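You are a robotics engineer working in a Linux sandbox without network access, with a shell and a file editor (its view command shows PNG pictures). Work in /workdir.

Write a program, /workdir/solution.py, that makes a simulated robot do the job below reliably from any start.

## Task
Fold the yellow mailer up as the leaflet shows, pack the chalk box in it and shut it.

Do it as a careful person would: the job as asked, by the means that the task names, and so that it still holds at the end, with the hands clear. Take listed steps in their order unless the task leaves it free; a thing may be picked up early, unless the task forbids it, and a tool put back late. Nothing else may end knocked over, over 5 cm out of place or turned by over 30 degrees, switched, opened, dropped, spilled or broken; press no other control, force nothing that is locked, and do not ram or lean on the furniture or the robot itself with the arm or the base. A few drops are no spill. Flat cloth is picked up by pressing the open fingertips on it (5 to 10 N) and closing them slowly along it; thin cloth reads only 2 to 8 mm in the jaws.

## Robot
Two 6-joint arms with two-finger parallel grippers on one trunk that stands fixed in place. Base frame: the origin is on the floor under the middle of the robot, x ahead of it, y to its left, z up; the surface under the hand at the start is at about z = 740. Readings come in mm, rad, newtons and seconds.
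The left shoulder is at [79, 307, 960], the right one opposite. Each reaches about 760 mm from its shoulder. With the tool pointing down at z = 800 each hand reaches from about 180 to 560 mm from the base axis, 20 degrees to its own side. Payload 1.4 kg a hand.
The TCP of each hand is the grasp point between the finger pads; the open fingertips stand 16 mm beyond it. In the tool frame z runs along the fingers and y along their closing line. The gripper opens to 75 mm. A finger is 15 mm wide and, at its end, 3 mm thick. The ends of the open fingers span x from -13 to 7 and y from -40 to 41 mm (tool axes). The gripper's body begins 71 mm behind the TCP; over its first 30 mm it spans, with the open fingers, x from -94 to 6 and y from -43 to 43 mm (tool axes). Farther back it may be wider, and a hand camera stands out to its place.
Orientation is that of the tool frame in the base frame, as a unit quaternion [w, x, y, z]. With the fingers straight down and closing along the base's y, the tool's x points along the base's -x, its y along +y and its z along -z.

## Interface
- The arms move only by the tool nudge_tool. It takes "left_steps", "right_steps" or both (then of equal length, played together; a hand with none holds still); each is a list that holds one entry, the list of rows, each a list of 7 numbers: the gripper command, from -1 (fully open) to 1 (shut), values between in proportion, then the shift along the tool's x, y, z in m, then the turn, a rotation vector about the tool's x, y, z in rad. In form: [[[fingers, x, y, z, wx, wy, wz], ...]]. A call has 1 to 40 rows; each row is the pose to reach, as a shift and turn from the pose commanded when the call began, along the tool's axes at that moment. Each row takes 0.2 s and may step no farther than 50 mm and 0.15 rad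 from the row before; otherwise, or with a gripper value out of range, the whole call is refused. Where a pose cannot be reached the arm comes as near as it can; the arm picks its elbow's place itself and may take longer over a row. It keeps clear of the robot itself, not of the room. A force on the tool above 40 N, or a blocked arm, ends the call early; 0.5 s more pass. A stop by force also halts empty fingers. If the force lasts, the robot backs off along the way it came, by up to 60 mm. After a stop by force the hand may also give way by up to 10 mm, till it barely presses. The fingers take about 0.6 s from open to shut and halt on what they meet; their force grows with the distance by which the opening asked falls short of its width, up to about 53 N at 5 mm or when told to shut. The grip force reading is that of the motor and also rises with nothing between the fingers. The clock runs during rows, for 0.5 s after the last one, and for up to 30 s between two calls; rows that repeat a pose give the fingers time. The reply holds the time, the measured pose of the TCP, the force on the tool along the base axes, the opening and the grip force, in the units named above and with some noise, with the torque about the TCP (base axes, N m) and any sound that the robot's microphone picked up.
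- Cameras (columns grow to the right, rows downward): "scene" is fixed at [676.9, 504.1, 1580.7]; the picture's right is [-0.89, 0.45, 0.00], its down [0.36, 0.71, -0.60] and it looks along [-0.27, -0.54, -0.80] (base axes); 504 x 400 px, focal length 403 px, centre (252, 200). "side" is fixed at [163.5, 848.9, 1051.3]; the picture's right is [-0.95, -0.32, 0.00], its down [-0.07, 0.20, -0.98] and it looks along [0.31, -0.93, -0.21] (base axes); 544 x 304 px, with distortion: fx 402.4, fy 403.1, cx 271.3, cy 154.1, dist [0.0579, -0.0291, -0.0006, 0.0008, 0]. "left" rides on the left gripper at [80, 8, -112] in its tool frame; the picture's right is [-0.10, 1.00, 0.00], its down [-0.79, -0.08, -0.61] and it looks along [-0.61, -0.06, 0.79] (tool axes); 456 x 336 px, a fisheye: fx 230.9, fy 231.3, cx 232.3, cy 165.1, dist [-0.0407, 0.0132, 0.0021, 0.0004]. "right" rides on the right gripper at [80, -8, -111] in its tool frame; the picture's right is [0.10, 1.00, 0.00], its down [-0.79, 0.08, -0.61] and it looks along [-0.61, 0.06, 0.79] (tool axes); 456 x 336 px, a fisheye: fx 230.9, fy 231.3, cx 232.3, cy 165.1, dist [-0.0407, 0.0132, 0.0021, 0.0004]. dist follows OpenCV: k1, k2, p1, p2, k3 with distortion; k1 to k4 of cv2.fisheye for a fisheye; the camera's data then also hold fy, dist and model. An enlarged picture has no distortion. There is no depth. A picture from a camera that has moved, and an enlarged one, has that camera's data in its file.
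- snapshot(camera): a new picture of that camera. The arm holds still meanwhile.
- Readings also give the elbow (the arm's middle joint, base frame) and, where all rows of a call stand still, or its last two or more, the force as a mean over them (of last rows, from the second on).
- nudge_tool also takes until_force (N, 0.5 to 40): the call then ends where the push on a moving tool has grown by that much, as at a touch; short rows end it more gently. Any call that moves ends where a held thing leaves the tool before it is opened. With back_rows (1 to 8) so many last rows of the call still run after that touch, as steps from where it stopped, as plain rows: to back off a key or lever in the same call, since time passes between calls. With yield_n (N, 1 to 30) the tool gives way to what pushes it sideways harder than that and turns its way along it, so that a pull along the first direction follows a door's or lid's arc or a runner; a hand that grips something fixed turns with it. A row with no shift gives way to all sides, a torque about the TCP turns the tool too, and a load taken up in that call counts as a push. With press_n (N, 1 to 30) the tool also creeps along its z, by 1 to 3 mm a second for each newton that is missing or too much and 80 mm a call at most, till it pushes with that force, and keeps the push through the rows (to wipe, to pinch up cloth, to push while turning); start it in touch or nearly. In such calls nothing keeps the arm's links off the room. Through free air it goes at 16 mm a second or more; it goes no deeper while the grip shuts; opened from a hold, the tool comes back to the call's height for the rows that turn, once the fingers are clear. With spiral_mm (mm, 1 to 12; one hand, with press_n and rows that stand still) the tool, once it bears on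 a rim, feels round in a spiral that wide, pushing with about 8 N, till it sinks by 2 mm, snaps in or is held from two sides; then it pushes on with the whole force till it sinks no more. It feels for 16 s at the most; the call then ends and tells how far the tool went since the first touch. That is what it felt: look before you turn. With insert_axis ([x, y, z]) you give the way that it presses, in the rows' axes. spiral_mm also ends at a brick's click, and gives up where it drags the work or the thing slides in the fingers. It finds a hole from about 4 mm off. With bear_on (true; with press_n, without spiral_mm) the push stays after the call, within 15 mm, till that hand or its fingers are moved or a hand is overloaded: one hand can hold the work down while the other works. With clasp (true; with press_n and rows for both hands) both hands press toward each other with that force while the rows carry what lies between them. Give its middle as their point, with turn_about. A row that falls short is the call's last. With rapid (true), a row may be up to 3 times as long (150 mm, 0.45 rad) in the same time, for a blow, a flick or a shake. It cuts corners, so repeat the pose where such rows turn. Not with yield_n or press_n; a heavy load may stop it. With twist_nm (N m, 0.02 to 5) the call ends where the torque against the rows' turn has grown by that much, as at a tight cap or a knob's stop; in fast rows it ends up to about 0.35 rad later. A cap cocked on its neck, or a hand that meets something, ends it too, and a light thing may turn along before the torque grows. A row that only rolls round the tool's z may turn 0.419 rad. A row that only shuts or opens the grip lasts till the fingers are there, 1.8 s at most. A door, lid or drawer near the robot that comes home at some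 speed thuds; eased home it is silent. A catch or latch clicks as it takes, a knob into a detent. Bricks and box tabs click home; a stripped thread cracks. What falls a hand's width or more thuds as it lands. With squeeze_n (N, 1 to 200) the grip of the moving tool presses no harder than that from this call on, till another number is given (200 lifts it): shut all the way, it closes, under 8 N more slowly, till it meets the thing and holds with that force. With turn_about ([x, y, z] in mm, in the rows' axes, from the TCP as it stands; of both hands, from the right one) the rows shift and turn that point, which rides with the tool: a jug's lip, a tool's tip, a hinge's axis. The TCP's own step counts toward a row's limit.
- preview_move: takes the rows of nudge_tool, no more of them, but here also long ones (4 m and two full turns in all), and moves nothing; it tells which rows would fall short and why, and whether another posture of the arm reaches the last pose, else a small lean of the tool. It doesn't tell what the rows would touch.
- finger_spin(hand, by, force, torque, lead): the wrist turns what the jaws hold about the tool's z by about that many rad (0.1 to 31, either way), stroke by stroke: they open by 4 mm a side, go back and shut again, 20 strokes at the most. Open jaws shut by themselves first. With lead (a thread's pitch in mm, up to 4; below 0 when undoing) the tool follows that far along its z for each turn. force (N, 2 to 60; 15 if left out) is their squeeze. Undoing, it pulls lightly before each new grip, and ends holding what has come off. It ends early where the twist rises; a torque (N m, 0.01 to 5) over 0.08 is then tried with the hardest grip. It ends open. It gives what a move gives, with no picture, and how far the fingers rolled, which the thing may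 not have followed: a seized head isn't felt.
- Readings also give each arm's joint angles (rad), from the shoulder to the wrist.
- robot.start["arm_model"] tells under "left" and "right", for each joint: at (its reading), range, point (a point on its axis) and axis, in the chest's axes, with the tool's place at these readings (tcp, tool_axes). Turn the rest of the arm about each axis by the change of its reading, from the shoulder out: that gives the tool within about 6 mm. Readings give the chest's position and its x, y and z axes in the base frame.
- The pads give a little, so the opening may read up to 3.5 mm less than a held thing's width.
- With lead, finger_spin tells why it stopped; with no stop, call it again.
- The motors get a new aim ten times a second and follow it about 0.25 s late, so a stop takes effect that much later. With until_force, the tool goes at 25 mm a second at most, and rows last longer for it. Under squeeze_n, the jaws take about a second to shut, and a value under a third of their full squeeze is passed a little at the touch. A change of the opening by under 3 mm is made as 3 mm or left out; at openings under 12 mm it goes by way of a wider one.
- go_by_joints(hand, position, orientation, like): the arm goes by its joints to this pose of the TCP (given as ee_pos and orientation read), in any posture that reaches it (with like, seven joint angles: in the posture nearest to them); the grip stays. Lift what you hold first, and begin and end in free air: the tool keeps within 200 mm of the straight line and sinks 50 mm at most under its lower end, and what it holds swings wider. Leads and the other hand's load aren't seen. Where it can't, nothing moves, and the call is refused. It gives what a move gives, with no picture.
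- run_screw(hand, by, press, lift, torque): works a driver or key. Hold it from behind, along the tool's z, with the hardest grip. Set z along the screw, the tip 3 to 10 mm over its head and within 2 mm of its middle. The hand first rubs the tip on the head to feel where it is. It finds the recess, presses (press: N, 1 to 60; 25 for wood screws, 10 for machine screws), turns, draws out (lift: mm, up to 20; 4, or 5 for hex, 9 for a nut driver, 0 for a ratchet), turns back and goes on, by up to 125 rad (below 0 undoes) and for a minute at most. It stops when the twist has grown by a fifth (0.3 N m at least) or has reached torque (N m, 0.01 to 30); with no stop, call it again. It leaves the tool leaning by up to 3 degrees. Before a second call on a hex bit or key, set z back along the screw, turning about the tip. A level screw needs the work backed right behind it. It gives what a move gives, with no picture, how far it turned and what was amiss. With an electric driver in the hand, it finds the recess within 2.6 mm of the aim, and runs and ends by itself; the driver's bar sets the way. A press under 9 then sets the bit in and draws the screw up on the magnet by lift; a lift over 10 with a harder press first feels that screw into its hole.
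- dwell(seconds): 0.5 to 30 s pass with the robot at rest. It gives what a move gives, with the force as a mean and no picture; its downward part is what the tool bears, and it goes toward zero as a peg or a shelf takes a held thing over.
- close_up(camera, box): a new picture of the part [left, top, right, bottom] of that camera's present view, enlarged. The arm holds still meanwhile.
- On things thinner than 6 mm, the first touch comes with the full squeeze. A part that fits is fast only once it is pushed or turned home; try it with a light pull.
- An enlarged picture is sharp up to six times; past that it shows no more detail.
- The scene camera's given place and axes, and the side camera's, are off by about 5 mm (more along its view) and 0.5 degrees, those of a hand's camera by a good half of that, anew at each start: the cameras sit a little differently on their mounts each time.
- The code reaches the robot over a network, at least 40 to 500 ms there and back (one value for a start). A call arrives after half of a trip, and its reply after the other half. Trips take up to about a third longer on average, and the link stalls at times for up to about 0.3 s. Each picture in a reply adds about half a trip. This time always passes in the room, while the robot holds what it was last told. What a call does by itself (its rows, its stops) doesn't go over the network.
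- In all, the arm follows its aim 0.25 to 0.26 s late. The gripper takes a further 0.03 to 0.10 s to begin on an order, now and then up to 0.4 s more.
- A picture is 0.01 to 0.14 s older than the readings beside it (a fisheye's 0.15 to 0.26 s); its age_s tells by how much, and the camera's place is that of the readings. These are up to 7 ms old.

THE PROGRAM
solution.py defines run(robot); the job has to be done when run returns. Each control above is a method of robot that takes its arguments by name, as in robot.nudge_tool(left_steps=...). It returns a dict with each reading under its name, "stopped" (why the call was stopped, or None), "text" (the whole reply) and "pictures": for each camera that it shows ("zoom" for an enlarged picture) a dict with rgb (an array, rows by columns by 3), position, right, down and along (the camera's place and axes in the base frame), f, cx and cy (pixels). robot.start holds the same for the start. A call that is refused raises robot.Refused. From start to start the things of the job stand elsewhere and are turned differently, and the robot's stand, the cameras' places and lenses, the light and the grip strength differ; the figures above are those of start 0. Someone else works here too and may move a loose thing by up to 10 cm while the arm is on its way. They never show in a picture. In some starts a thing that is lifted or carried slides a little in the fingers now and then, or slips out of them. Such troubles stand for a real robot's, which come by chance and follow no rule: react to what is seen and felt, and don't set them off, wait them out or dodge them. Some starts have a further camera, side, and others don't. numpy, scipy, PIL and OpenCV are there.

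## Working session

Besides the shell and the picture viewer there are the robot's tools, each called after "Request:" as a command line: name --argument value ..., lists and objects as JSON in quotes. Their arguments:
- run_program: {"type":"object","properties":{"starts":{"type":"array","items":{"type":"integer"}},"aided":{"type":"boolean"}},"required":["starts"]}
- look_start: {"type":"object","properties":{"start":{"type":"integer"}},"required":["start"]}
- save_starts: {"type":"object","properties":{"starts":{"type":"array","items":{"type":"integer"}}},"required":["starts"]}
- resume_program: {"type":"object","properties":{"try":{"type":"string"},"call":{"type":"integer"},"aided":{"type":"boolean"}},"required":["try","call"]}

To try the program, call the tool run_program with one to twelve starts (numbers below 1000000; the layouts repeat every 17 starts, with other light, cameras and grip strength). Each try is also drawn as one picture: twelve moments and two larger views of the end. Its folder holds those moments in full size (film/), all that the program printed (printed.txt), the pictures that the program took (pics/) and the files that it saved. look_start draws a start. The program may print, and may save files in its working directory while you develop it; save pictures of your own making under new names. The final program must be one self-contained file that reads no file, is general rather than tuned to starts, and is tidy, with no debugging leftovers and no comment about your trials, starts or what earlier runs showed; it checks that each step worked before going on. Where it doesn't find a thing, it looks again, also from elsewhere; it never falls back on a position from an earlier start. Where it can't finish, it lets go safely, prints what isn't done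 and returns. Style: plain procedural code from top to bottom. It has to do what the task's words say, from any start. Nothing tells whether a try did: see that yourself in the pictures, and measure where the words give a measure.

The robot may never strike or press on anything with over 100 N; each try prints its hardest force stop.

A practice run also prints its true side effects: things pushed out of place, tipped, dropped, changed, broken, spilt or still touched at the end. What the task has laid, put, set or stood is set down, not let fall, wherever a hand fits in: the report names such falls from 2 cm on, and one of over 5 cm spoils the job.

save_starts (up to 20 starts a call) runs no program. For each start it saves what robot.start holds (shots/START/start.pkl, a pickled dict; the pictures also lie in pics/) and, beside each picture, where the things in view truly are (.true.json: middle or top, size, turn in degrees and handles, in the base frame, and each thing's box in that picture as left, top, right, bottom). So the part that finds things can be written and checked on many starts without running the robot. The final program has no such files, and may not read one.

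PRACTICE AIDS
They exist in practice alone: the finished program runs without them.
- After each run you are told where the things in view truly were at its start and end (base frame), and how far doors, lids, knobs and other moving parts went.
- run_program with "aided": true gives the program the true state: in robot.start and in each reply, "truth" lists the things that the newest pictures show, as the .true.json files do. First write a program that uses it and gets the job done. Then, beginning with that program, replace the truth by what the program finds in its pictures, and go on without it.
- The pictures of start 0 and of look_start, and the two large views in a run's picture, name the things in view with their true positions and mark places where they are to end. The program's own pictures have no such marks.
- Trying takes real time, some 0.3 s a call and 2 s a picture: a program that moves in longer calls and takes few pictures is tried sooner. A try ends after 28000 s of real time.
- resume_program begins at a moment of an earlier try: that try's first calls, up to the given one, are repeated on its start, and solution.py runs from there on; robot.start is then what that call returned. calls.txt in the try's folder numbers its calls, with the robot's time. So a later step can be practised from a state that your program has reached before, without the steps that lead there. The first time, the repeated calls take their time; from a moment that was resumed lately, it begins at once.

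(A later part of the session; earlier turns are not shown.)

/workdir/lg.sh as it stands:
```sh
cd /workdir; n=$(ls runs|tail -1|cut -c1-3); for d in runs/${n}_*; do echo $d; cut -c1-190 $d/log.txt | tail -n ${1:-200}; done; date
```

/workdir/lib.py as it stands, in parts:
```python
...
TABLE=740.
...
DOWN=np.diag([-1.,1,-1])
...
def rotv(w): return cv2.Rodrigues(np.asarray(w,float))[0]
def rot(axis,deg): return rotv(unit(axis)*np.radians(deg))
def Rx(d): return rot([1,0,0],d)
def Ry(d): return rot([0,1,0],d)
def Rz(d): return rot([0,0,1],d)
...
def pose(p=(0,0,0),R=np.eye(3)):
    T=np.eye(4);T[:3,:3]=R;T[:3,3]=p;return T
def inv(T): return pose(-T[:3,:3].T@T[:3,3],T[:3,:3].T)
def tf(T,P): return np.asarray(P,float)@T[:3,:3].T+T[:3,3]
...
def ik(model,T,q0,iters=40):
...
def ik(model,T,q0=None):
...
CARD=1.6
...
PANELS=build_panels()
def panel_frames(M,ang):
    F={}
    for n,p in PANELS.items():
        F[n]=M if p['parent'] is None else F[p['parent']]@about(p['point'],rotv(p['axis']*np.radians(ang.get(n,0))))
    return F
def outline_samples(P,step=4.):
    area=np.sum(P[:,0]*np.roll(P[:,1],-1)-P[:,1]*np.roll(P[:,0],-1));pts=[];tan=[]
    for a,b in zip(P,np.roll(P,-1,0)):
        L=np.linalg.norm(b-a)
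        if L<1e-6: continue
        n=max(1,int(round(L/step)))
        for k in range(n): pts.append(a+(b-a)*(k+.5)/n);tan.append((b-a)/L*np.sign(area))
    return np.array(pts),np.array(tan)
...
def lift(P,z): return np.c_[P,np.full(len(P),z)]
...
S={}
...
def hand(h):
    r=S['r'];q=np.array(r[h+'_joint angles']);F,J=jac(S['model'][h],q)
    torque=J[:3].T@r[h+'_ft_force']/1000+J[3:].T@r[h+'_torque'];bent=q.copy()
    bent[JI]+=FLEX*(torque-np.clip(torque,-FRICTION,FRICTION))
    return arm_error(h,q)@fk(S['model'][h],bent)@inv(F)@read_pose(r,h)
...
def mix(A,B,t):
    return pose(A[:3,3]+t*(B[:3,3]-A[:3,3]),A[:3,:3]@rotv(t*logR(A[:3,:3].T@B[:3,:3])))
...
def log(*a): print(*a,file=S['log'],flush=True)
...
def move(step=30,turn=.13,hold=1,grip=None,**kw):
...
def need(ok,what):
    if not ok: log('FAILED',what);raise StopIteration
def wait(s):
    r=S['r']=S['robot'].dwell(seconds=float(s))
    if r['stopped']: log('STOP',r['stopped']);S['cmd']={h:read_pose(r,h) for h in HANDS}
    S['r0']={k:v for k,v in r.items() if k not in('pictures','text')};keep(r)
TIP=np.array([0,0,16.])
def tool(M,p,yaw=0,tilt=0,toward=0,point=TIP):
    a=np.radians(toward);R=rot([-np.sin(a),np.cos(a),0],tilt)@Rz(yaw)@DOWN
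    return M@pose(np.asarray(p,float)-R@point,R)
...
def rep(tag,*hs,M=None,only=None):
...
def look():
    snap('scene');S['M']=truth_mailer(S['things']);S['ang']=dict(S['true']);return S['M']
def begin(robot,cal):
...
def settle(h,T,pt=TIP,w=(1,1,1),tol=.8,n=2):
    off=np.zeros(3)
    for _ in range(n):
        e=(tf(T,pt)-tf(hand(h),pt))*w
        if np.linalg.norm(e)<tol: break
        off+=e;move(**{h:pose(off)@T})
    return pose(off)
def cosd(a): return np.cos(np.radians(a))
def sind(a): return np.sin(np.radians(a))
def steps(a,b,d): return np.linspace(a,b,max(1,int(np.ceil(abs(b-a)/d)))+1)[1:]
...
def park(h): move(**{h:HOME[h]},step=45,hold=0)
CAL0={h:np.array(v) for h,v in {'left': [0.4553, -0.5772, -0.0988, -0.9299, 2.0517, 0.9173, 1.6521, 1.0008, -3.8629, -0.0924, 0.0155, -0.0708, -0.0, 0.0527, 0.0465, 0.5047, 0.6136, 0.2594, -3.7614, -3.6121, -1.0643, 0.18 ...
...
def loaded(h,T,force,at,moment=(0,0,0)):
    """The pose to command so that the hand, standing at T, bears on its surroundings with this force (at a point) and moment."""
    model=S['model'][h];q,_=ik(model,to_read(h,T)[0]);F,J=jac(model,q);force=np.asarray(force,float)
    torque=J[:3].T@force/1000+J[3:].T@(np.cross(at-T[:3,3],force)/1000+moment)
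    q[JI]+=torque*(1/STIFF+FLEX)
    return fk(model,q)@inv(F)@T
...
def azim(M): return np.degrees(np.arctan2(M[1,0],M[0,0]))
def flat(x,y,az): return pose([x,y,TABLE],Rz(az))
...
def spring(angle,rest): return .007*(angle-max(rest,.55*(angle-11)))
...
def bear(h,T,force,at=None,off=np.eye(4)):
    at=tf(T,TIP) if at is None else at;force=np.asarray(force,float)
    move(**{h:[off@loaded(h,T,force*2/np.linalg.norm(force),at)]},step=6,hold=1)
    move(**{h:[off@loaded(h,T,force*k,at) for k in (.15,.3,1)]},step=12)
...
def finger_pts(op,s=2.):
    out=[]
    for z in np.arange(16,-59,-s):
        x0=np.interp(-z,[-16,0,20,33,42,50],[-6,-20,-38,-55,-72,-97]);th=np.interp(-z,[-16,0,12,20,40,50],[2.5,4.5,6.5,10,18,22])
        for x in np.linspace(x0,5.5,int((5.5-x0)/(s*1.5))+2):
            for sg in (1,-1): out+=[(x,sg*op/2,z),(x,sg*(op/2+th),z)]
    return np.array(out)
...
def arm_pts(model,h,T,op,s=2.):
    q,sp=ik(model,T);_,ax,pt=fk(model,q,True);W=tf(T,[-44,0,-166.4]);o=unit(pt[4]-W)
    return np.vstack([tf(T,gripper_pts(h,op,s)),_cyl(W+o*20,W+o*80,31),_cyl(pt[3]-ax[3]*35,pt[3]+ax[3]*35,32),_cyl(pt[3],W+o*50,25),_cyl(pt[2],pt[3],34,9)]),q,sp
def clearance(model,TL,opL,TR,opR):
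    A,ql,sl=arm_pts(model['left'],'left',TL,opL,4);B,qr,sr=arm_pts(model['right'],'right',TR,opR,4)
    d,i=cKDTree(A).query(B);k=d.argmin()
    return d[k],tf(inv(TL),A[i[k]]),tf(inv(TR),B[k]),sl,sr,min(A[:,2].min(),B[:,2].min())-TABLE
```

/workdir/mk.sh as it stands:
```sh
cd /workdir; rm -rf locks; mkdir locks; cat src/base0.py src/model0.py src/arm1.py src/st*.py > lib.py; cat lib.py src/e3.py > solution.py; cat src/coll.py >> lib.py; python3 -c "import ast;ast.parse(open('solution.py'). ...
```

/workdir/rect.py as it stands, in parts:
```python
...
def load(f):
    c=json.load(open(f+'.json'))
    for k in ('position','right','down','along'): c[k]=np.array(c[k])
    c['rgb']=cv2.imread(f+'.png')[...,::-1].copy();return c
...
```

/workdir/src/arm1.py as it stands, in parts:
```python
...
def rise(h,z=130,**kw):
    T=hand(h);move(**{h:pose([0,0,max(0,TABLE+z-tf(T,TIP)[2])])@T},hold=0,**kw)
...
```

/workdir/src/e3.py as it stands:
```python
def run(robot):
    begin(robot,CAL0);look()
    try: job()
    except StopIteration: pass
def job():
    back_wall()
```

```bash
cd /workdir; sh lg.sh
```

```text
runs/029_start0
resumed /workdir/runs/028_start0/hist.pkl
158.2 hold | L[217.6   1.2   5. ] p55 F[0 1 1] my-0.0 op0.0 g38 | R[-61.3   4.5   0.1] p-22 F[ 0 -1 25] my-0.1 op0.0 g36 | 
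161.9 lifted | L[122.1   0.5 117.5] p64 F[ 1 -1 -1] my-0.0 op0.0 g38 | bw=33 l=14 flap=26
163.8 half in | L[75.9 -2.5 72.6] p66 F[0 0 1] my0.1 op0.0 g38 | R[-60.6   4.6   0.8] p-22 F[ 1 -1 26] my-0.1 op0.0 g36 | bw=20 l=44 flap=22
165.8 slid in | L[39.9 -3.1 17.5] p64 F[3 0 1] my0.0 op0.0 g38 | R[-63.2   5.1  -0.3] p-21 F[ 0  0 25] my-0.1 op0.0 g36 | bw=25 l=27
168.1 slid in | L[34.8 -0.9 17. ] p63 F[ 2 -1 -3] my0.0 op0.0 g38 | R[-63.    5.   -0.1] p-21 F[ 0  0 26] my-0.1 op0.0 g36 | bw=29
170.5 up | L[-1.1  1.3 51.9] p54 F[ 2  0 -2] my0.1 op0.0 g38 | R[-63.1   4.5  -0.2] p-21 F[ 0 -1 26] my-0.0 op0.0 g36 | bw=89 l=24
173.1 over | L[-27.6   0.7  35.3] p39 F[2 1 5] my0.1 op0.0 g38 | R[-62.9   4.8  -0.2] p-21 F[ 1 -1 25] my-0.1 op0.0 g36 | bw=126 l=-26 flap=17
178.2 left alone | L[-25.4  -0.1  32.9] p38 F[1 2 4] my0.0 op0.0 g38 | bw=125 l=-2
180.2 folded | L[-26.5   1.1  18.2] p13 F[ 1  1 11] my0.0 op0.0 g38 | bw=145 lbe=-7 l=2 rbe=-7
200.7 back wall | bw=91 lbe=-11 rbe=-11
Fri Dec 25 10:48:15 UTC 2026
```

```bash
cd /workdir
cat >> src/arm1.py <<'E'
SIDE={'left':1,'right':-1}
OTHER={'left':'right','right':'left'}
def aim(h,M,p,yaw=0,out=0,near=0,point=TIP):
    """Tool pose for one side of the mailer, written for the left side and mirrored for the right."""
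    R=Rx(-out)@Ry(-near)@Rz(yaw)@DOWN;flip=np.diag([1,SIDE[h],1,1.])
    return M@flip@pose(np.asarray(p,float)-R@point,R)@flip
E
cat >> src/coll.py <<'E'
def panel_cloud(n,s=2.):
    p=PANELS[n]
    if 'cloud' not in p:
        o=p['outline'];g=np.stack(np.meshgrid(np.arange(o[:,0].min(),o[:,0].max()+.1,s),np.arange(o[:,1].min(),o[:,1].max()+.1,s)),-1).reshape(-1,2)
        g=g[[cv2.pointPolygonTest(o.astype('f4'),(float(a),float(b)),False)>=0 for a,b in g]];p['cloud']=cKDTree(lift(np.vstack([g,outline_samples(o,2)[0]]),.8))
    return p['cloud']
def room(model,h,T,op,M,ang,skip=(),s=2.5):
    A,q,sp=arm_pts(model[h],h,T,op,s);F=panel_frames(M,ang);near=A[np.linalg.norm(A-M[:3,3],axis=1)<300]
    d={n:panel_cloud(n).query(tf(inv(F[n]),near),distance_upper_bound=25)[0].min()-.8 for n in PANELS if n not in skip}
    a=A[np.abs(A[:,1])<250];d['body']=np.hypot(np.maximum(a[:,0]-140,0),np.maximum(np.maximum(820-a[:,2],a[:,2]-860),0)).min()-15 if len(a) else 99
    d['table']=A[:,2].min()-TABLE
    return sp,d
def show(model,h,T,op,M,ang,skip=(),lim=12,other=None):
    sp,d=room(model,h,T,op,M,ang,skip);o=f"sp{sp:.2f} "+' '.join(f"{n.replace(' ','_')}:{v:.0f}" for n,v in d.items() if v<lim)
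    if other is not None: o+=' arms:%.0f'%(clearance(model,T,op,other,0) if h=='left' else clearance(model,other,0,T,op))[0]
    return o
E
sh mk.sh; cat > d1.py <<'E'
exec(open('lib.py').read())
model=pickle.load(open('shots/0/start.pkl','rb'))['arm_model']
for xc in (350,400):
  M=flat(xc,0,0);ang={'front':89,'back':90,'lid':2,'flap':18}
  H=aim('right',M,[-15,48,1.6],0,15,24);print('hold',show(model,'right',H,0,M,{**ang,'right outer':90,'right top':90,'right inner':90,'right front ear':90,'right back ear':90}))
  for e,w in(('front',-1),('back',1)):
    for a in(-10,20,50,90,125,155):
        s=37;p=[w*(56-s*sind(a)+5*cosd(a)),93.3+s*cosd(a)+5*sind(a),22]
        if e=='front': T=aim('left',M,p,62,22,np.interp(a,[0,90,155],[18,8,-3]))
        else: T=aim('left',M,p,np.interp(a,[0,90,155],[55,68,72]),np.interp(a,[0,90,155],[30,28,22]),np.interp(a,[0,50,90,155],[-5,8,22,38]))
        print(xc,e,a,show(model,'left',T,0,M,{**ang,f'left {e} ear':a},other=H))
E
python3 d1.py
```

```text
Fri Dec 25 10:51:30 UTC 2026
hold sp0.74 floor:-0 front:7 lid:7 flap:8 right_front_ear:6 right_outer:3 right_top:2 right_inner:4 right_wing:7 table:-1
350 front -10 sp0.25 left_front_ear:-0 arms:156
350 front 20 sp0.37 left_front_ear:1 arms:148
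350 front 50 sp0.50 left_front_ear:0 arms:135
350 front 90 sp0.56 left_front_ear:0 arms:114
350 front 125 sp0.54 left_front_ear:-1 arms:92
350 front 155 sp0.52 front:11 left_front_ear:-0 left_wing:10 arms:81
350 back -10 sp0.90 left_back_ear:-0 arms:152
350 back 20 sp0.90 left_back_ear:-0 arms:144
350 back 50 sp0.70 left_back_ear:-0 left_wing:6 arms:130
350 back 90 sp0.38 left_back_ear:0 arms:112
350 back 125 sp0.22 front:11 left_front_ear:7 left_back_ear:-0 arms:76
350 back 155 sp0.14 front:8 left_front_ear:9 left_back_ear:1 arms:48
hold sp0.92 floor:-0 front:7 lid:7 flap:7 right_front_ear:6 right_outer:3 right_top:2 right_inner:4 right_wing:7 table:-1
400 front -10 sp0.45 left_front_ear:-0 arms:156
400 front 20 sp0.57 left_front_ear:1 arms:148
400 front 50 sp0.63 left_front_ear:0 arms:135
400 front 90 sp0.61 left_front_ear:0 arms:114
400 front 125 sp0.59 left_front_ear:-1 arms:96
400 front 155 sp0.59 front:11 left_front_ear:-0 left_wing:10 arms:85
400 back -10 sp0.73 left_back_ear:-0 arms:155
400 back 20 sp0.91 left_back_ear:-0 arms:149
400 back 50 sp0.73 left_back_ear:-0 left_wing:6 arms:135
400 back 90 sp0.42 left_back_ear:0 arms:112
400 back 125 sp0.27 front:11 left_front_ear:7 left_back_ear:-0 arms:76
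400 back 155 sp0.20 front:8 left_front_ear:9 left_back_ear:1 arms:48
```

```bash
cd /workdir; cat > src/st3.py <<'E'
def carry_box(h,goal):
    F=pose([-56,40*SIDE[h],0]);G=lambda M,z:tool(M@F,[0,0,z],-90*SIDE[h])
    M=S['M'];move(**{h:[G(M,130),G(M,70)]},grip={h:34},squeeze_n=200,hold=0);move(**{h:G(M,26)},step=15)
    move(grip={h:0},hold=2);rep('pinch',h);need(S['r'][h+'_opening']>.6,'carry')
    move(**{h:[G(mix(M,goal,t),26) for t in steps(0,1,.1)]},step=15);settle(h,G(goal,26),n=1);S['M']=goal
    move(grip={h:34},hold=2);move(**{h:G(goal,130)},hold=0)
def hold_box(h,u=-15,v=50,force=22):
    M=S['M'];G=lambda z:aim(h,M,[u,v,z],0,15,25)
    move(**{h:[pose([-25,0,0])@G(130),G(60),G(10)]},grip={h:0},squeeze_n=200);o=settle(h,G(10),tol=2,n=1)
    bear(h,G(CARD+2),[0,0,-force],off=o);rep('hold',h)
def let_box_go(h):
    T=hand(h);move(**{h:[pose([0,0,4])@T,pose([-12,0,50])@T,pose([-30,0,130])@T]},hold=0)
def ear_pose(h,end,a,s=37,z=22):
    w=-1 if end=='front' else 1
    if end=='front': lean=62,22,np.interp(a,[0,90,155],[18,8,-3]);lead=np.interp(a,[0,90,155],[6,4,6])
    else: lean=np.interp(a,[0,90,155],[55,68,70]),np.interp(a,[0,90,155],[30,28,22]),np.interp(a,[0,50,90,155],[-5,8,22,38]);lead=np.interp(a,[0,90,155],[6,5,10])
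    p=[w*(56-s*sind(a)+lead*cosd(a)),93.3+s*cosd(a)+lead*sind(a),z]
    return aim(h,S['M'],p,*lean),S['M'][:3,:3]@[-w*cosd(a),-SIDE[h]*sind(a),0]
def fold_ear(h,end,goal=155,seconds=8):
    name=f'{h} {end} ear';a0=S['ang'].get(name,0);T=ear_pose(h,end,a0-18)[0];away=S['M'][:3,:3]@[0,SIDE[h],0]
    move(**{h:[pose(away*60+[0,0,110])@T,pose(away*35+[0,0,20])@T,T]},grip={h:0},squeeze_n=200);o=settle(h,T,tol=2,n=1)
    def L(a,rest):
        T,n=ear_pose(h,end,a);return loaded(h,T,n*max(0,spring(a,rest))*.27/.037,tf(T,TIP))
    move(**{h:[L(a,a0) for a in steps(a0-18,goal,9)]},step=12);look();rep('ear',h,OTHER[h])
    wait(seconds)
    move(**{h:[L(a,88) for a in steps(goal,62,10)]},hold=0);T=ear_pose(h,end,62)[0]
    move(**{h:[pose(away*25+[0,0,10])@T,pose(away*70+[0,0,110])@T]},hold=0);look();rep(name)
def ears(h):
    hold_box(OTHER[h]);look()
    for end in ('front','back'): fold_ear(h,end)
    let_box_go(OTHER[h])
E
sh mk.sh; cat > d1.py <<'E'
exec(open('lib.py').read())
S['M']=M=np.eye(4);P=finger_pts(0,1)
for e,w in(('front',-1),('back',1)):
    o=[]
    for a in(-10,20,50,90,125,155):
        X=tf(ear_pose('left',e,a)[0],P);du=-w*(X[:,0]-56*w);dv=X[:,1]-93.3;s=np.hypot(du,dv);top=np.interp(s,[0,25.5,50.5,50.6],[51,49,35,0]);k=X[:,2]<top
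        an=np.degrees(np.arctan2(du,dv)+.8/s)[k];i=an.argmax();o.append((a,round(an[i]),round(s[k][i]),round(X[k][i,2])))
    print(e,o)
E
python3 d1.py; tail -2 runs/029_start0/calls.txt
```

```text
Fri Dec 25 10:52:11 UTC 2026
front [(-10, -6, 50, 29), (20, 18, 43, 22), (50, 50, 33, 24), (90, 94, 37, 24), (125, 127, 35, 23), (155, 156, 38, 24)]
back [(-10, -8, 43, 38), (20, 21, 36, 24), (50, 52, 38, 23), (90, 92, 37, 25), (125, 122, 40, 25), (155, 146, 42, 25)]
83 200.7 s nudge_tool
84 200.8 s snapshot
```

```bash
cd /workdir; sed -i 's/lead=np.interp(a,\[0,90,155\],\[6,5,10\])/lead=np.interp(a,[0,90,155],[6,5,4])/' src/st3.py
sed -i 's/    M=S\[.M.\];move(\*\*{h:\[G(M,130),G(M,70)\]}/    M=S["M"];rise(h,250);move(**{h:[G(M,250),G(M,70)]}/' src/st3.py
cat > src/e3.py <<'E'
def run(robot):
    begin(robot,CAL0);look()
    try: job()
    except StopIteration: pass
def job():
    carry_box('left',flat(355,0,0));park('left');look();log('M',S['M'][:2,3],azim(S['M']))
    ears('left');ears('right');park('left');look();rep('end')
E
sh mk.sh
```

```text
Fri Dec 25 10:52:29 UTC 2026
```

Request:
resume_program --try "runs/029_start0" --call 83 --aided true

```text
start 0: the program ran to its end; ended at 202 s after 2 calls; force stops 0; side effects: none; picture: runs/030_start0/film.png
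truly, at the start (base frame, mm): yellow mailer middle [360.0, -37.0, 741.0], turned -73.0 degrees; chalk box middle [449.0, -312.0, 752.0], turned -96.0 degrees; yellow mailer inside top [363.0, -36.0, 742.0], turned -73.0 degrees; yellow mailer right front ear middle [318.0, -173.0, 741.0], turned to -0.0 degrees (shut 90.0, open 0.0); bed knob middle [284.0, 565.0, 753.0], turned 90.0 degrees; yellow mailer right inner wall middle [413.0, -207.0, 741.0], turned to 0.0 degrees (shut 90.0, open 0.0); yellow mailer right wall top middle [404.0, -180.0, 741.0], turned to 0.0 degrees (shut 90.0, open 0.0); yellow mailer right outer wall middle [396.0, -153.0, 741.0], turned to 0.0 degrees (shut 90.0, open 0.0); bed knob middle [324.0, 615.0, 753.0], turned 90.0 degrees; yellow mailer front wall middle [282.0, -61.0, 741.0], turned to 0.0 degrees (shut 90.0, open 0.0); tennis ball middle [537.0, 387.0, 773.0], turned 82.0 degrees; yellow mailer right back ear middle [471.0, -125.0, 741.0], turned to 0.0 degrees (shut 90.0, open 0.0); crown board middle [474.0, 575.0, 744.0], turned -89.0 degrees; shelf divider middle [314.0, 690.0, 767.0], turned -85.0 degrees; yellow mailer back wall middle [438.0, -12.0, 741.0], turned to -0.0 degrees (shut 90.0, open 0.0); yellow mailer left inner wall middle [307.0, 133.0, 741.0], turned to 0.0 degrees (shut 90.0, open 0.0)
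truly, at the end (base frame, mm): yellow mailer middle [350.0, 10.0, 741.0], turned 3.0 degrees; chalk box middle [449.0, -312.0, 752.0], turned -96.0 degrees; yellow mailer inside top [349.0, 14.0, 742.0], turned 3.0 degrees; yellow mailer tuck flap middle [347.0, 52.0, 924.0], turned to 17.4 degrees (shut 90.0, open 0.0); yellow mailer lid middle [346.0, 63.0, 848.0], turned to 2.3 degrees (shut 90.0, open 0.0); yellow mailer right lid wing middle [453.0, 69.0, 850.0], turned to 0.2 degrees (shut 90.0, open 0.0); yellow mailer left lid wing middle [240.0, 56.0, 850.0], turned to 0.3 degrees (shut 90.0, open 0.0); yellow mailer back wall middle [346.0, 66.0, 767.0], turned to 90.7 degrees (shut 90.0, open 0.0); yellow mailer right back ear middle [463.0, 77.0, 765.0], turned to -10.7 degrees (shut 90.0, open 0.0); yellow mailer left back ear middle [229.0, 63.0, 765.0], turned to -10.7 degrees (shut 90.0, open 0.0); yellow mailer front wall middle [353.0, -46.0, 767.0], turned to 88.7 degrees (shut 90.0, open 0.0); yellow mailer right outer wall middle [471.0, 18.0, 741.0], turned to 0.0 degrees (shut 90.0, open 0.0); yellow mailer left outer wall middle [228.0, 3.0, 741.0], turned to 0.0 degrees (shut 90.0, open 0.0); yellow mailer right wall top middle [500.0, 19.0, 741.0], turned to 0.0 degrees (shut 90.0, open 0.0); yellow mailer left wall top middle [199.0, 1.0, 741.0], turned to -0.0 degrees (shut 90.0, open 0.0); yellow mailer right front ear middle [470.0, -43.0, 765.0], turned to -9.5 degrees (shut 90.0, open 0.0)
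truly, parts that move: yellow mailer right front ear turns from 90 (shut) to 0 (open) degrees: -0 at the start, -9.6 to -0 on the way, -9.5 at the end; yellow mailer right inner wall turns from 90 (shut) to 0 (open) degrees: 0 at the start, 0 to 0 on the way, 0 at the end; yellow mailer right wall top turns from 90 (shut) to 0 (open) degrees: 0 at the start, 0 to 0 on the way, 0 at the end; yellow mailer right outer wall turns from 90 (shut) to 0 (open) degrees: 0 at the start, 0 to 0.2 on the way, 0 at the end; yellow mailer front wall turns from 90 (shut) to 0 (open) degrees: 0 at the start, 0 to 88.8 on the way, 88.7 at the end; yellow mailer right back ear turns from 90 (shut) to 0 (open) degrees: 0 at the start, -24.7 to 0.4 on the way, -10.7 at the end; yellow mailer back wall turns from 90 (shut) to 0 (open) degrees: -0 at the start, -0 to 150.7 on the way, 90.7 at the end; yellow mailer left inner wall turns from 90 (shut) to 0 (open) degrees: 0 at the start, 0 to 0 on the way, 0 at the end
```

```bash
cd /workdir; sh lg.sh
```

```text
runs/030_start0
resumed /workdir/runs/029_start0/hist.pkl
UNREACH left -2.04
FAILED reach
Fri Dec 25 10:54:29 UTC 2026
```

```bash
cd /workdir; cat >> src/arm1.py <<'E'
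def shoulder(h): return np.array([79,307*SIDE[h],960.])
def aloft(h,T,z):
    """A pose over T's fingertips at this height, upright or leaning toward the shoulder as far as the wrist needs."""
    p=tf(T,TIP);p[2]=TABLE+z;axis=np.cross(T[:3,2],[0,0,-1])
    upright=rotv(axis/max(np.linalg.norm(axis),1e-9)*np.arccos(np.clip(-T[2,2],-1,1)))@T[:3,:3]
    for lean in range(0,60,8):
        R=rot(np.cross([0,0,1],shoulder(h)-p),lean)@upright;A=pose(p-R@TIP,R)
        if ik(S['model'][h],A)[1]>.15: break
    return A
def travel(h,T,z,**kw):
    A,B=aloft(h,hand(h),z),aloft(h,T,z)
    move(**{h:[A,aloft(h,mix(A,B,.5),z),B,T]},step=45,turn=.145,**kw)
E
python3 - <<'E'
s=open('/workdir/src/st3.py').read()
s=s.replace("""rise(h,250);move(**{h:[G(M,250),G(M,70)]},grip={h:34},squeeze_n=200,hold=0)""","""travel(h,G(M,75),235,grip={h:34},squeeze_n=200)""")
open('/workdir/src/st3.py','w').write(s)
E
sh mk.sh
```

```text
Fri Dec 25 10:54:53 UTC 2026
```

Request:
resume_program --try "runs/029_start0" --call 83 --aided true

```text
start 0: the program ran to its end; ended at 328 s after 55 calls; force stops 0; side effects: none; picture: runs/031_start0/film.png
truly, at the start (base frame, mm): yellow mailer middle [360.0, -37.0, 741.0], turned -73.0 degrees; chalk box middle [449.0, -312.0, 752.0], turned -96.0 degrees; yellow mailer inside top [363.0, -36.0, 742.0], turned -73.0 degrees; yellow mailer right front ear middle [318.0, -173.0, 741.0], turned to -0.0 degrees (shut 90.0, open 0.0); bed knob middle [284.0, 565.0, 753.0], turned 90.0 degrees; yellow mailer right inner wall middle [413.0, -207.0, 741.0], turned to 0.0 degrees (shut 90.0, open 0.0); yellow mailer right wall top middle [404.0, -180.0, 741.0], turned to 0.0 degrees (shut 90.0, open 0.0); yellow mailer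 right outer wall middle [396.0, -153.0, 741.0], turned to 0.0 degrees (shut 90.0, open 0.0); bed knob middle [324.0, 615.0, 753.0], turned 90.0 degrees; yellow mailer front wall middle [282.0, -61.0, 741.0], turned to 0.0 degrees (shut 90.0, open 0.0); tennis ball middle [537.0, 387.0, 773.0], turned 82.0 degrees; yellow mailer right back ear middle [471.0, -125.0, 741.0], turned to 0.0 degrees (shut 90.0, open 0.0); crown board middle [474.0, 575.0, 744.0], turned -89.0 degrees; shelf divider middle [314.0, 690.0, 767.0], turned -85.0 degrees; yellow mailer back wall middle [438.0, -12.0, 741.0], turned to -0.0 degrees (shut 90.0, open 0.0); yellow mailer left inner wall middle [307.0, 133.0, 741.0], turned to 0.0 degrees (shut 90.0, open 0.0)
truly, at the end (base frame, mm): yellow mailer middle [328.0, 44.0, 741.0], turned -101.0 degrees; chalk box middle [449.0, -312.0, 752.0], turned -96.0 degrees; yellow mailer inside top [332.0, 44.0, 742.0], turned -101.0 degrees; yellow mailer right lid wing middle [393.0, -77.0, 846.0], turned to 0.2 degrees (shut 90.0, open 0.0); yellow mailer right back ear middle [372.0, -84.0, 763.0], turned to -11.2 degrees (shut 90.0, open 0.0); yellow mailer right inner wall middle [294.0, -131.0, 741.0], turned to -0.0 degrees (shut 90.0, open 0.0); yellow mailer right wall top middle [300.0, -103.0, 741.0], turned to 0.0 degrees (shut 90.0, open 0.0); yellow mailer right outer wall middle [305.0, -75.0, 741.0], turned to 0.0 degrees (shut 90.0, open 0.0); yellow mailer right front ear middle [240.0, -58.0, 763.0], turned to -9.3 degrees (shut 90.0, open 0.0); yellow mailer lid middle [413.0, 28.0, 844.0], turned to 1.2 degrees (shut 90.0, open 0.0); yellow mailer tuck flap middle [427.0, 25.0, 919.0], turned to 17.5 degrees (shut 90.0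, open 0.0); yellow mailer back wall middle [391.0, 32.0, 766.0], turned to 73.0 degrees (shut 90.0, open 0.0); yellow mailer left inner wall middle [362.0, 219.0, 741.0], turned to -0.0 degrees (shut 90.0, open 0.0); yellow mailer left lid wing middle [434.0, 133.0, 846.0], turned to 0.3 degrees (shut 90.0, open 0.0); yellow mailer left front ear middle [307.0, 147.0, 772.0], turned to 83.0 degrees (shut 90.0, open 0.0); yellow mailer left wall top middle [357.0, 192.0, 741.0], turned to -0.0 degrees (shut 90.0, open 0.0)
truly, parts that move: yellow mailer right front ear turns from 90 (shut) to 0 (open) degrees: -0 at the start, -9.5 to -0 on the way, -9.3 at the end; yellow mailer right inner wall turns from 90 (shut) to 0 (open) degrees: 0 at the start, 0 to 0 on the way, -0 at the end; yellow mailer right wall top turns from 90 (shut) to 0 (open) degrees: 0 at the start, 0 to 0 on the way, 0 at the end; yellow mailer right outer wall turns from 90 (shut) to 0 (open) degrees: 0 at the start, 0 to 0.1 on the way, 0 at the end; yellow mailer front wall turns from 90 (shut) to 0 (open) degrees: 0 at the start, 0 to 90.8 on the way, 72.9 at the end; yellow mailer right back ear turns from 90 (shut) to 0 (open) degrees: 0 at the start, -11.8 to 0 on the way, -11.2 at the end; yellow mailer back wall turns from 90 (shut) to 0 (open) degrees: -0 at the start, -0 to 90.7 on the way, 73 at the end; yellow mailer left inner wall turns from 90 (shut) to 0 (open) degrees: 0 at the start, 0 to 0 on the way, -0 at the end
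```

```bash
cd /workdir; sh lg.sh
```

```text
runs/031_start0
resumed /workdir/runs/029_start0/hist.pkl
207.5 pinch | L[-55.7  40.   27.2] p-0 F[0 1 0] my-0.0 op1.4 g53 | bw=90 fw=90 | M[2.  0.1] 0 t0
M [352.3   1. ] -0.29841281999488256
NOTE right ["ow 3 (row 3: the arm would meet the robot's body; short by 4.0 mm and 0.017 rad)"]
227.4 hold | R[-17.1 -52.1   3.4] p-26 F[1 1 9] my0.1 op0.0 g36 | 
237.1 ear | L[-55.6  61.8  23.9] p8 F[ 1 -1  1] my-0.1 op0.0 g37 | R[-19.7 -53.    2.3] p-25 F[-1 -1  9] my0.1 op0.0 g36 | fw=68 lfe=172
250.4 left front ear | fw=72 lfe=103
260.0 ear | L[59.1 53.6 45.9] p-46 F[-2  0  1] my0.0 op0.0 g37 | R[-19.2 -52.7   2.1] p-25 F[ 0 -1  8] my0.1 op0.0 g36 | bw=70 lbe=164
273.3 left back ear | lbe=98
NOTE right ["row 2 (row 2: the arm would meet the robot's body; short by 20.0 mm and 0.0 rad)"]
NOTE left ["ow 5 (row 5: the arm would meet the robot's body; short by 8.0 mm and 0.035 rad)"]
282.6 hold | L[-16.2  52.8   5.3] p-26 F[-1  0 11] my-0.1 op0.0 g37 | fw=73 lfe=90 | M[-2.1 -1.3] -0 t0
NOTE right ["w 1 (row 1: the arm would meet the robot's body; short by 22.0 mm and 0.122 rad)"]
UNREACH right -0.01
NOTE right ["w 1 (row 1: the arm would meet the robot's body; short by 21.0 mm and 0.122 rad)"]
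NOTE right ["w 1 (row 1: the arm would meet the robot's body; short by 11.0 mm and 0.122 rad)"]
285.8 ear | R[-20.3 -52.7   2.7] p-25 F[1 1 2] my0.0 op0.0 g36 | L[-14.   54.4   5.4] p-26 F[ 0  0 10] my-0.0 op0.0 g37 | 
301.1 right front ear | fw=72
311.0 ear | R[ 38.8 -70.9  31. ] p-42 F[-1  0  1] my-0.0 op0.0 g36 | L[-14.8  54.2   4.8] p-25 F[-2  1 11] my-0.1 op0.0 g37 | bw=72
324.3 right back ear | 
NOTE left ["row 2 (row 2: the arm would meet the robot's body; short by 4.0 mm and 0.0 rad)"]
327.9 end | bw=73 lfe=83 l=1
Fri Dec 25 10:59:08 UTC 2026
```

```bash
cd /workdir
python3 - <<'E'
s=open('/workdir/src/st3.py').read()
s=s.replace("s=37,z=22","s=38,z=8")
s=s.replace("lean=62,22,np.interp(a,[0,90,155],[18,8,-3]);lead=np.interp(a,[0,90,155],[6,4,6])","lean=np.interp(a,[0,90,155],[72,76,84]),20,np.interp(a,[0,90,155],[24,6,-14]);lead=np.interp(a,[0,90,155],[4,6,4.5])")
s=s.replace("lean=np.interp(a,[0,90,155],[55,68,70]),np.interp(a,[0,90,155],[30,28,22]),np.interp(a,[0,50,90,155],[-5,8,22,38]);lead=np.interp(a,[0,90,155],[6,5,4])","lean=np.interp(a,[0,90,155],[55,68,72]),np.interp(a,[0,90,155],[30,27,22]),np.interp(a,[0,50,90,155],[-12,6,22,36]);lead=np.interp(a,[0,90,155],[6,6,4])")
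open('/workdir/src/st3.py','w').write(s)
E
sh mk.sh; cat > d1.py <<'E'
exec(open('lib.py').read())
model=pickle.load(open('shots/0/start.pkl','rb'))['arm_model'];S.update(model=model,cal=CAL0)
P=finger_pts(0,1)
for xc in (420,):
  M=flat(xc,0,0);ang={'front':89,'back':90,'lid':2,'flap':18}
  H=aim('right',M,[-15,50,1.6],0,15,25);HL=loaded('right',H,[0,0,-22],tf(H,TIP));print('hold',show(model,'right',H,0,M,ang),'|',room(model,'right',HL,0,M,ang)[1]['body'])
  for e,w in(('front',-1),('back',1)):
    for a in(-28,-10,20,50,90,125,155):
        S['M']=np.eye(4);X=tf(ear_pose('left',e,a)[0],P);du=-w*(X[:,0]-56*w);dv=X[:,1]-93.3;s=np.hypot(du,dv);top=np.interp(s,[0,25.5,50.5,50.6],[51,49,35,0]);k=X[:,2]<top
        an=np.degrees(np.arctan2(du,dv)+.8/s)[k];i=an.argmax()
        S['M']=M;T=ear_pose('left',e,a)[0]
        print(xc,e,a,(round(an[i]),round(s[k][i]),round(X[k][i,2])),show(model,'left',T,0,M,{**ang,f'left {e} ear':a,'left front ear':a if e=='front' else 90},other=H),round(clearance(model,T,0,HL,0)[0]))
E
python3 d1.py
```

```text
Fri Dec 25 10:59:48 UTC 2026
hold sp0.98 floor:-0 front:6 lid:9 flap:10 right_front_ear:5 right_wing:9 table:-1 | 32.78253470447342
420 front -28 (-20, 50, 15) sp0.35 left_front_ear:-1 table:6 arms:146 166
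420 front -10 (-7, 50, 13) sp0.38 left_front_ear:-0 left_outer:9 table:6 arms:143 165
420 front 20 (18, 33, 10) sp0.41 left_front_ear:1 left_outer:4 left_top:9 left_inner:11 table:6 arms:133 152
420 front 50 (51, 35, 10) sp0.42 left_front_ear:0 left_outer:4 table:6 arms:119 135
420 front 90 (91, 39, 10) sp0.40 floor:7 left_front_ear:0 left_outer:4 table:6 arms:99 110
420 front 125 (127, 38, 10) sp0.34 floor:4 left_front_ear:-0 left_outer:10 left_wing:7 table:6 arms:71 91
420 front 155 (156, 41, 10) sp0.31 floor:4 left_front_ear:0 left_wing:1 table:5 arms:55 77
420 back -28 (-23, 50, 34) sp0.32 left_back_ear:-0 left_wing:11 table:5 arms:163 204
420 back -10 (-10, 50, 32) sp0.38 left_back_ear:1 left_outer:11 table:5 arms:167 204
420 back 20 (21, 37, 10) sp0.76 left_back_ear:0 left_outer:3 left_top:7 left_inner:9 table:5 arms:157 187
420 back 50 (51, 39, 9) sp0.76 left_back_ear:0 left_outer:3 left_top:10 left_wing:11 table:5 arms:142 161
420 back 90 (90, 38, 11) sp0.44 floor:6 left_back_ear:-0 left_outer:3 table:5 arms:106 122
420 back 125 (126, 41, 11) sp0.30 floor:4 front:9 left_front_ear:-0 left_back_ear:-0 left_outer:9 table:5 arms:71 88
420 back 155 (154, 43, 11) sp0.23 floor:4 front:5 left_front_ear:-0 left_back_ear:1 table:5 arms:44 62
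```

```bash
cd /workdir; sed -i "s/\[24,6,-14\]/[24,6,-11]/; s/for end in ('front','back'): fold_ear/for end in ('back','front'): fold_ear/" src/st3.py; sed -i "s/{\*\*ang,f'left {e} ear':a,'left front ear':a if e=='front' else 90}/{**ang,'left back ear':90,'left front ear':-10,f'left {e} ear':a}/; s/(-28,-10,20,50,90,125,155)/(90,125,155)/" d1.py; sed -i 's/flat(355,0,0)/flat(420,0,0)/' src/e3.py; sh mk.sh; python3 d1.py
```

```text
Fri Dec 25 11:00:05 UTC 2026
hold sp0.98 floor:-0 front:6 lid:9 flap:10 right_front_ear:5 right_wing:9 table:-1 | 32.78253470447342
420 front 90 (91, 39, 10) sp0.40 floor:7 left_front_ear:0 left_outer:4 table:6 arms:99 110
420 front 125 (127, 38, 10) sp0.33 floor:4 left_front_ear:-0 left_outer:10 left_wing:7 table:6 arms:73 90
420 front 155 (156, 41, 10) sp0.28 floor:4 left_front_ear:0 left_wing:-0 table:5 arms:56 76
420 back 90 (90, 38, 11) sp0.44 floor:6 left_back_ear:-0 left_outer:3 table:5 arms:106 122
420 back 125 (126, 41, 11) sp0.30 floor:4 front:9 left_front_ear:3 left_back_ear:-0 left_outer:9 table:5 arms:71 88
420 back 155 (154, 43, 11) sp0.23 floor:4 front:5 left_front_ear:5 left_back_ear:1 table:5 arms:44 62
```

```bash
cd /workdir; sed -i "s/\[24,6,-11\]/[24,6,-5]/" src/st3.py; sh mk.sh; python3 d1.py | grep "front 155"
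```

```text
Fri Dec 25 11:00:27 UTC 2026
420 front 155 (157, 41, 10) sp0.22 floor:4 front:10 left_front_ear:0 left_wing:0 table:6 arms:60 74
```

Request:
resume_program --try "runs/029_start0" --call 83 --aided true

```text
start 0: the program ran to its end; ended at 232 s after 16 calls; force stops 0; side effects: present is still touched; picture: runs/032_start0/film.png
truly, at the start (base frame, mm): yellow mailer middle [360.0, -37.0, 741.0], turned -73.0 degrees; chalk box middle [449.0, -312.0, 752.0], turned -96.0 degrees; yellow mailer inside top [363.0, -36.0, 742.0], turned -73.0 degrees; yellow mailer right front ear middle [318.0, -173.0, 741.0], turned to -0.0 degrees (shut 90.0, open 0.0); bed knob middle [284.0, 565.0, 753.0], turned 90.0 degrees; yellow mailer right inner wall middle [413.0, -207.0, 741.0], turned to 0.0 degrees (shut 90.0, open 0.0); yellow mailer right wall top middle [404.0, -180.0, 741.0], turned to 0.0 degrees (shut 90.0, open 0.0); yellow mailer right outer wall middle [396.0, -153.0, 741.0], turned to 0.0 degrees (shut 90.0, open 0.0); bed knob middle [324.0, 615.0, 753.0], turned 90.0 degrees; yellow mailer front wall middle [282.0, -61.0, 741.0], turned to 0.0 degrees (shut 90.0, open 0.0); tennis ball middle [537.0, 387.0, 773.0], turned 82.0 degrees; yellow mailer right back ear middle [471.0, -125.0, 741.0], turned to 0.0 degrees (shut 90.0, open 0.0); crown board middle [474.0, 575.0, 744.0], turned -89.0 degrees; shelf divider middle [314.0, 690.0, 767.0], turned -85.0 degrees; yellow mailer back wall middle [438.0, -12.0, 741.0], turned to -0.0 degrees (shut 90.0, open 0.0); yellow mailer left inner wall middle [307.0, 133.0, 741.0], turned to 0.0 degrees (shut 90.0, open 0.0)
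truly, at the end (base frame, mm): yellow mailer middle [417.0, 0.0, 741.0], turned -90.0 degrees; chalk box middle [449.0, -312.0, 752.0], turned -96.0 degrees; yellow mailer inside top [421.0, 0.0, 742.0], turned -90.0 degrees; yellow mailer front wall middle [360.0, 0.0, 767.0], turned to 89.6 degrees (shut 90.0, open 0.0); yellow mailer right front ear middle [356.0, -117.0, 765.0], turned to -9.5 degrees (shut 90.0, open 0.0); yellow mailer right outer wall middle [416.0, -122.0, 741.0], turned to 0.0 degrees (shut 90.0, open 0.0); yellow mailer back wall middle [473.0, 0.0, 767.0], turned to 89.0 degrees (shut 90.0, open 0.0); yellow mailer right back ear middle [477.0, -118.0, 765.0], turned to -10.7 degrees (shut 90.0, open 0.0); yellow mailer left lid wing middle [472.0, 107.0, 850.0], turned to 0.3 degrees (shut 90.0, open 0.0); yellow mailer right inner wall middle [416.0, -178.0, 741.0], turned to -0.0 degrees (shut 90.0, open 0.0); yellow mailer right lid wing middle [472.0, -107.0, 850.0], turned to 0.2 degrees (shut 90.0, open 0.0); yellow mailer lid middle [472.0, 0.0, 848.0], turned to 2.3 degrees (shut 90.0, open 0.0); yellow mailer left back ear middle [478.0, 117.0, 765.0], turned to -10.7 degrees (shut 90.0, open 0.0); yellow mailer left inner wall middle [417.0, 178.0, 741.0], turned to -0.0 degrees (shut 90.0, open 0.0); yellow mailer left wall top middle [417.0, 150.0, 741.0], turned to -0.0 degrees (shut 90.0, open 0.0); yellow mailer left front ear middle [357.0, 118.0, 765.0], turned to -9.5 degrees (shut 90.0, open 0.0)
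truly, parts that move: yellow mailer right front ear turns from 90 (shut) to 0 (open) degrees: -0 at the start, -9.5 to -0 on the way, -9.5 at the end; yellow mailer right inner wall turns from 90 (shut) to 0 (open) degrees: 0 at the start, 0 to 0 on the way, -0 at the end; yellow mailer right wall top turns from 90 (shut) to 0 (open) degrees: 0 at the start, 0 to 0 on the way, 0 at the end; yellow mailer right outer wall turns from 90 (shut) to 0 (open) degrees: 0 at the start, 0 to 0 on the way, 0 at the end; yellow mailer front wall turns from 90 (shut) to 0 (open) degrees: 0 at the start, 0 to 90.6 on the way, 89.6 at the end; yellow mailer right back ear turns from 90 (shut) to 0 (open) degrees: 0 at the start, -10.7 to 0 on the way, -10.7 at the end; yellow mailer back wall turns from 90 (shut) to 0 (open) degrees: -0 at the start, -0 to 90.7 on the way, 89 at the end; yellow mailer left inner wall turns from 90 (shut) to 0 (open) degrees: 0 at the start, 0 to 0 on the way, -0 at the end
```

```bash
cd /workdir; sh lg.sh
```

```text
runs/032_start0
resumed /workdir/runs/029_start0/hist.pkl
207.5 pinch | L[-55.7  40.   27.2] p-0 F[0 1 0] my-0.0 op1.4 g53 | bw=90 fw=90 | M[2.  0.1] 0 t0
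M [416.7   0. ] -0.29841281999488256
229.9 hold | R[-21.3 -52.8  -1.5] p-25 F[ 0  0 24] my-0.1 op0.0 g36 | 
UNREACH left -0.15
NOTE left ['ow 8: joint 4 at its end (1 is at the shoulder); short by 10.0 mm and 0.035 rad)']
UNREACH left -2.34
FAILED reach
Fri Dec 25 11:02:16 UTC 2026
```

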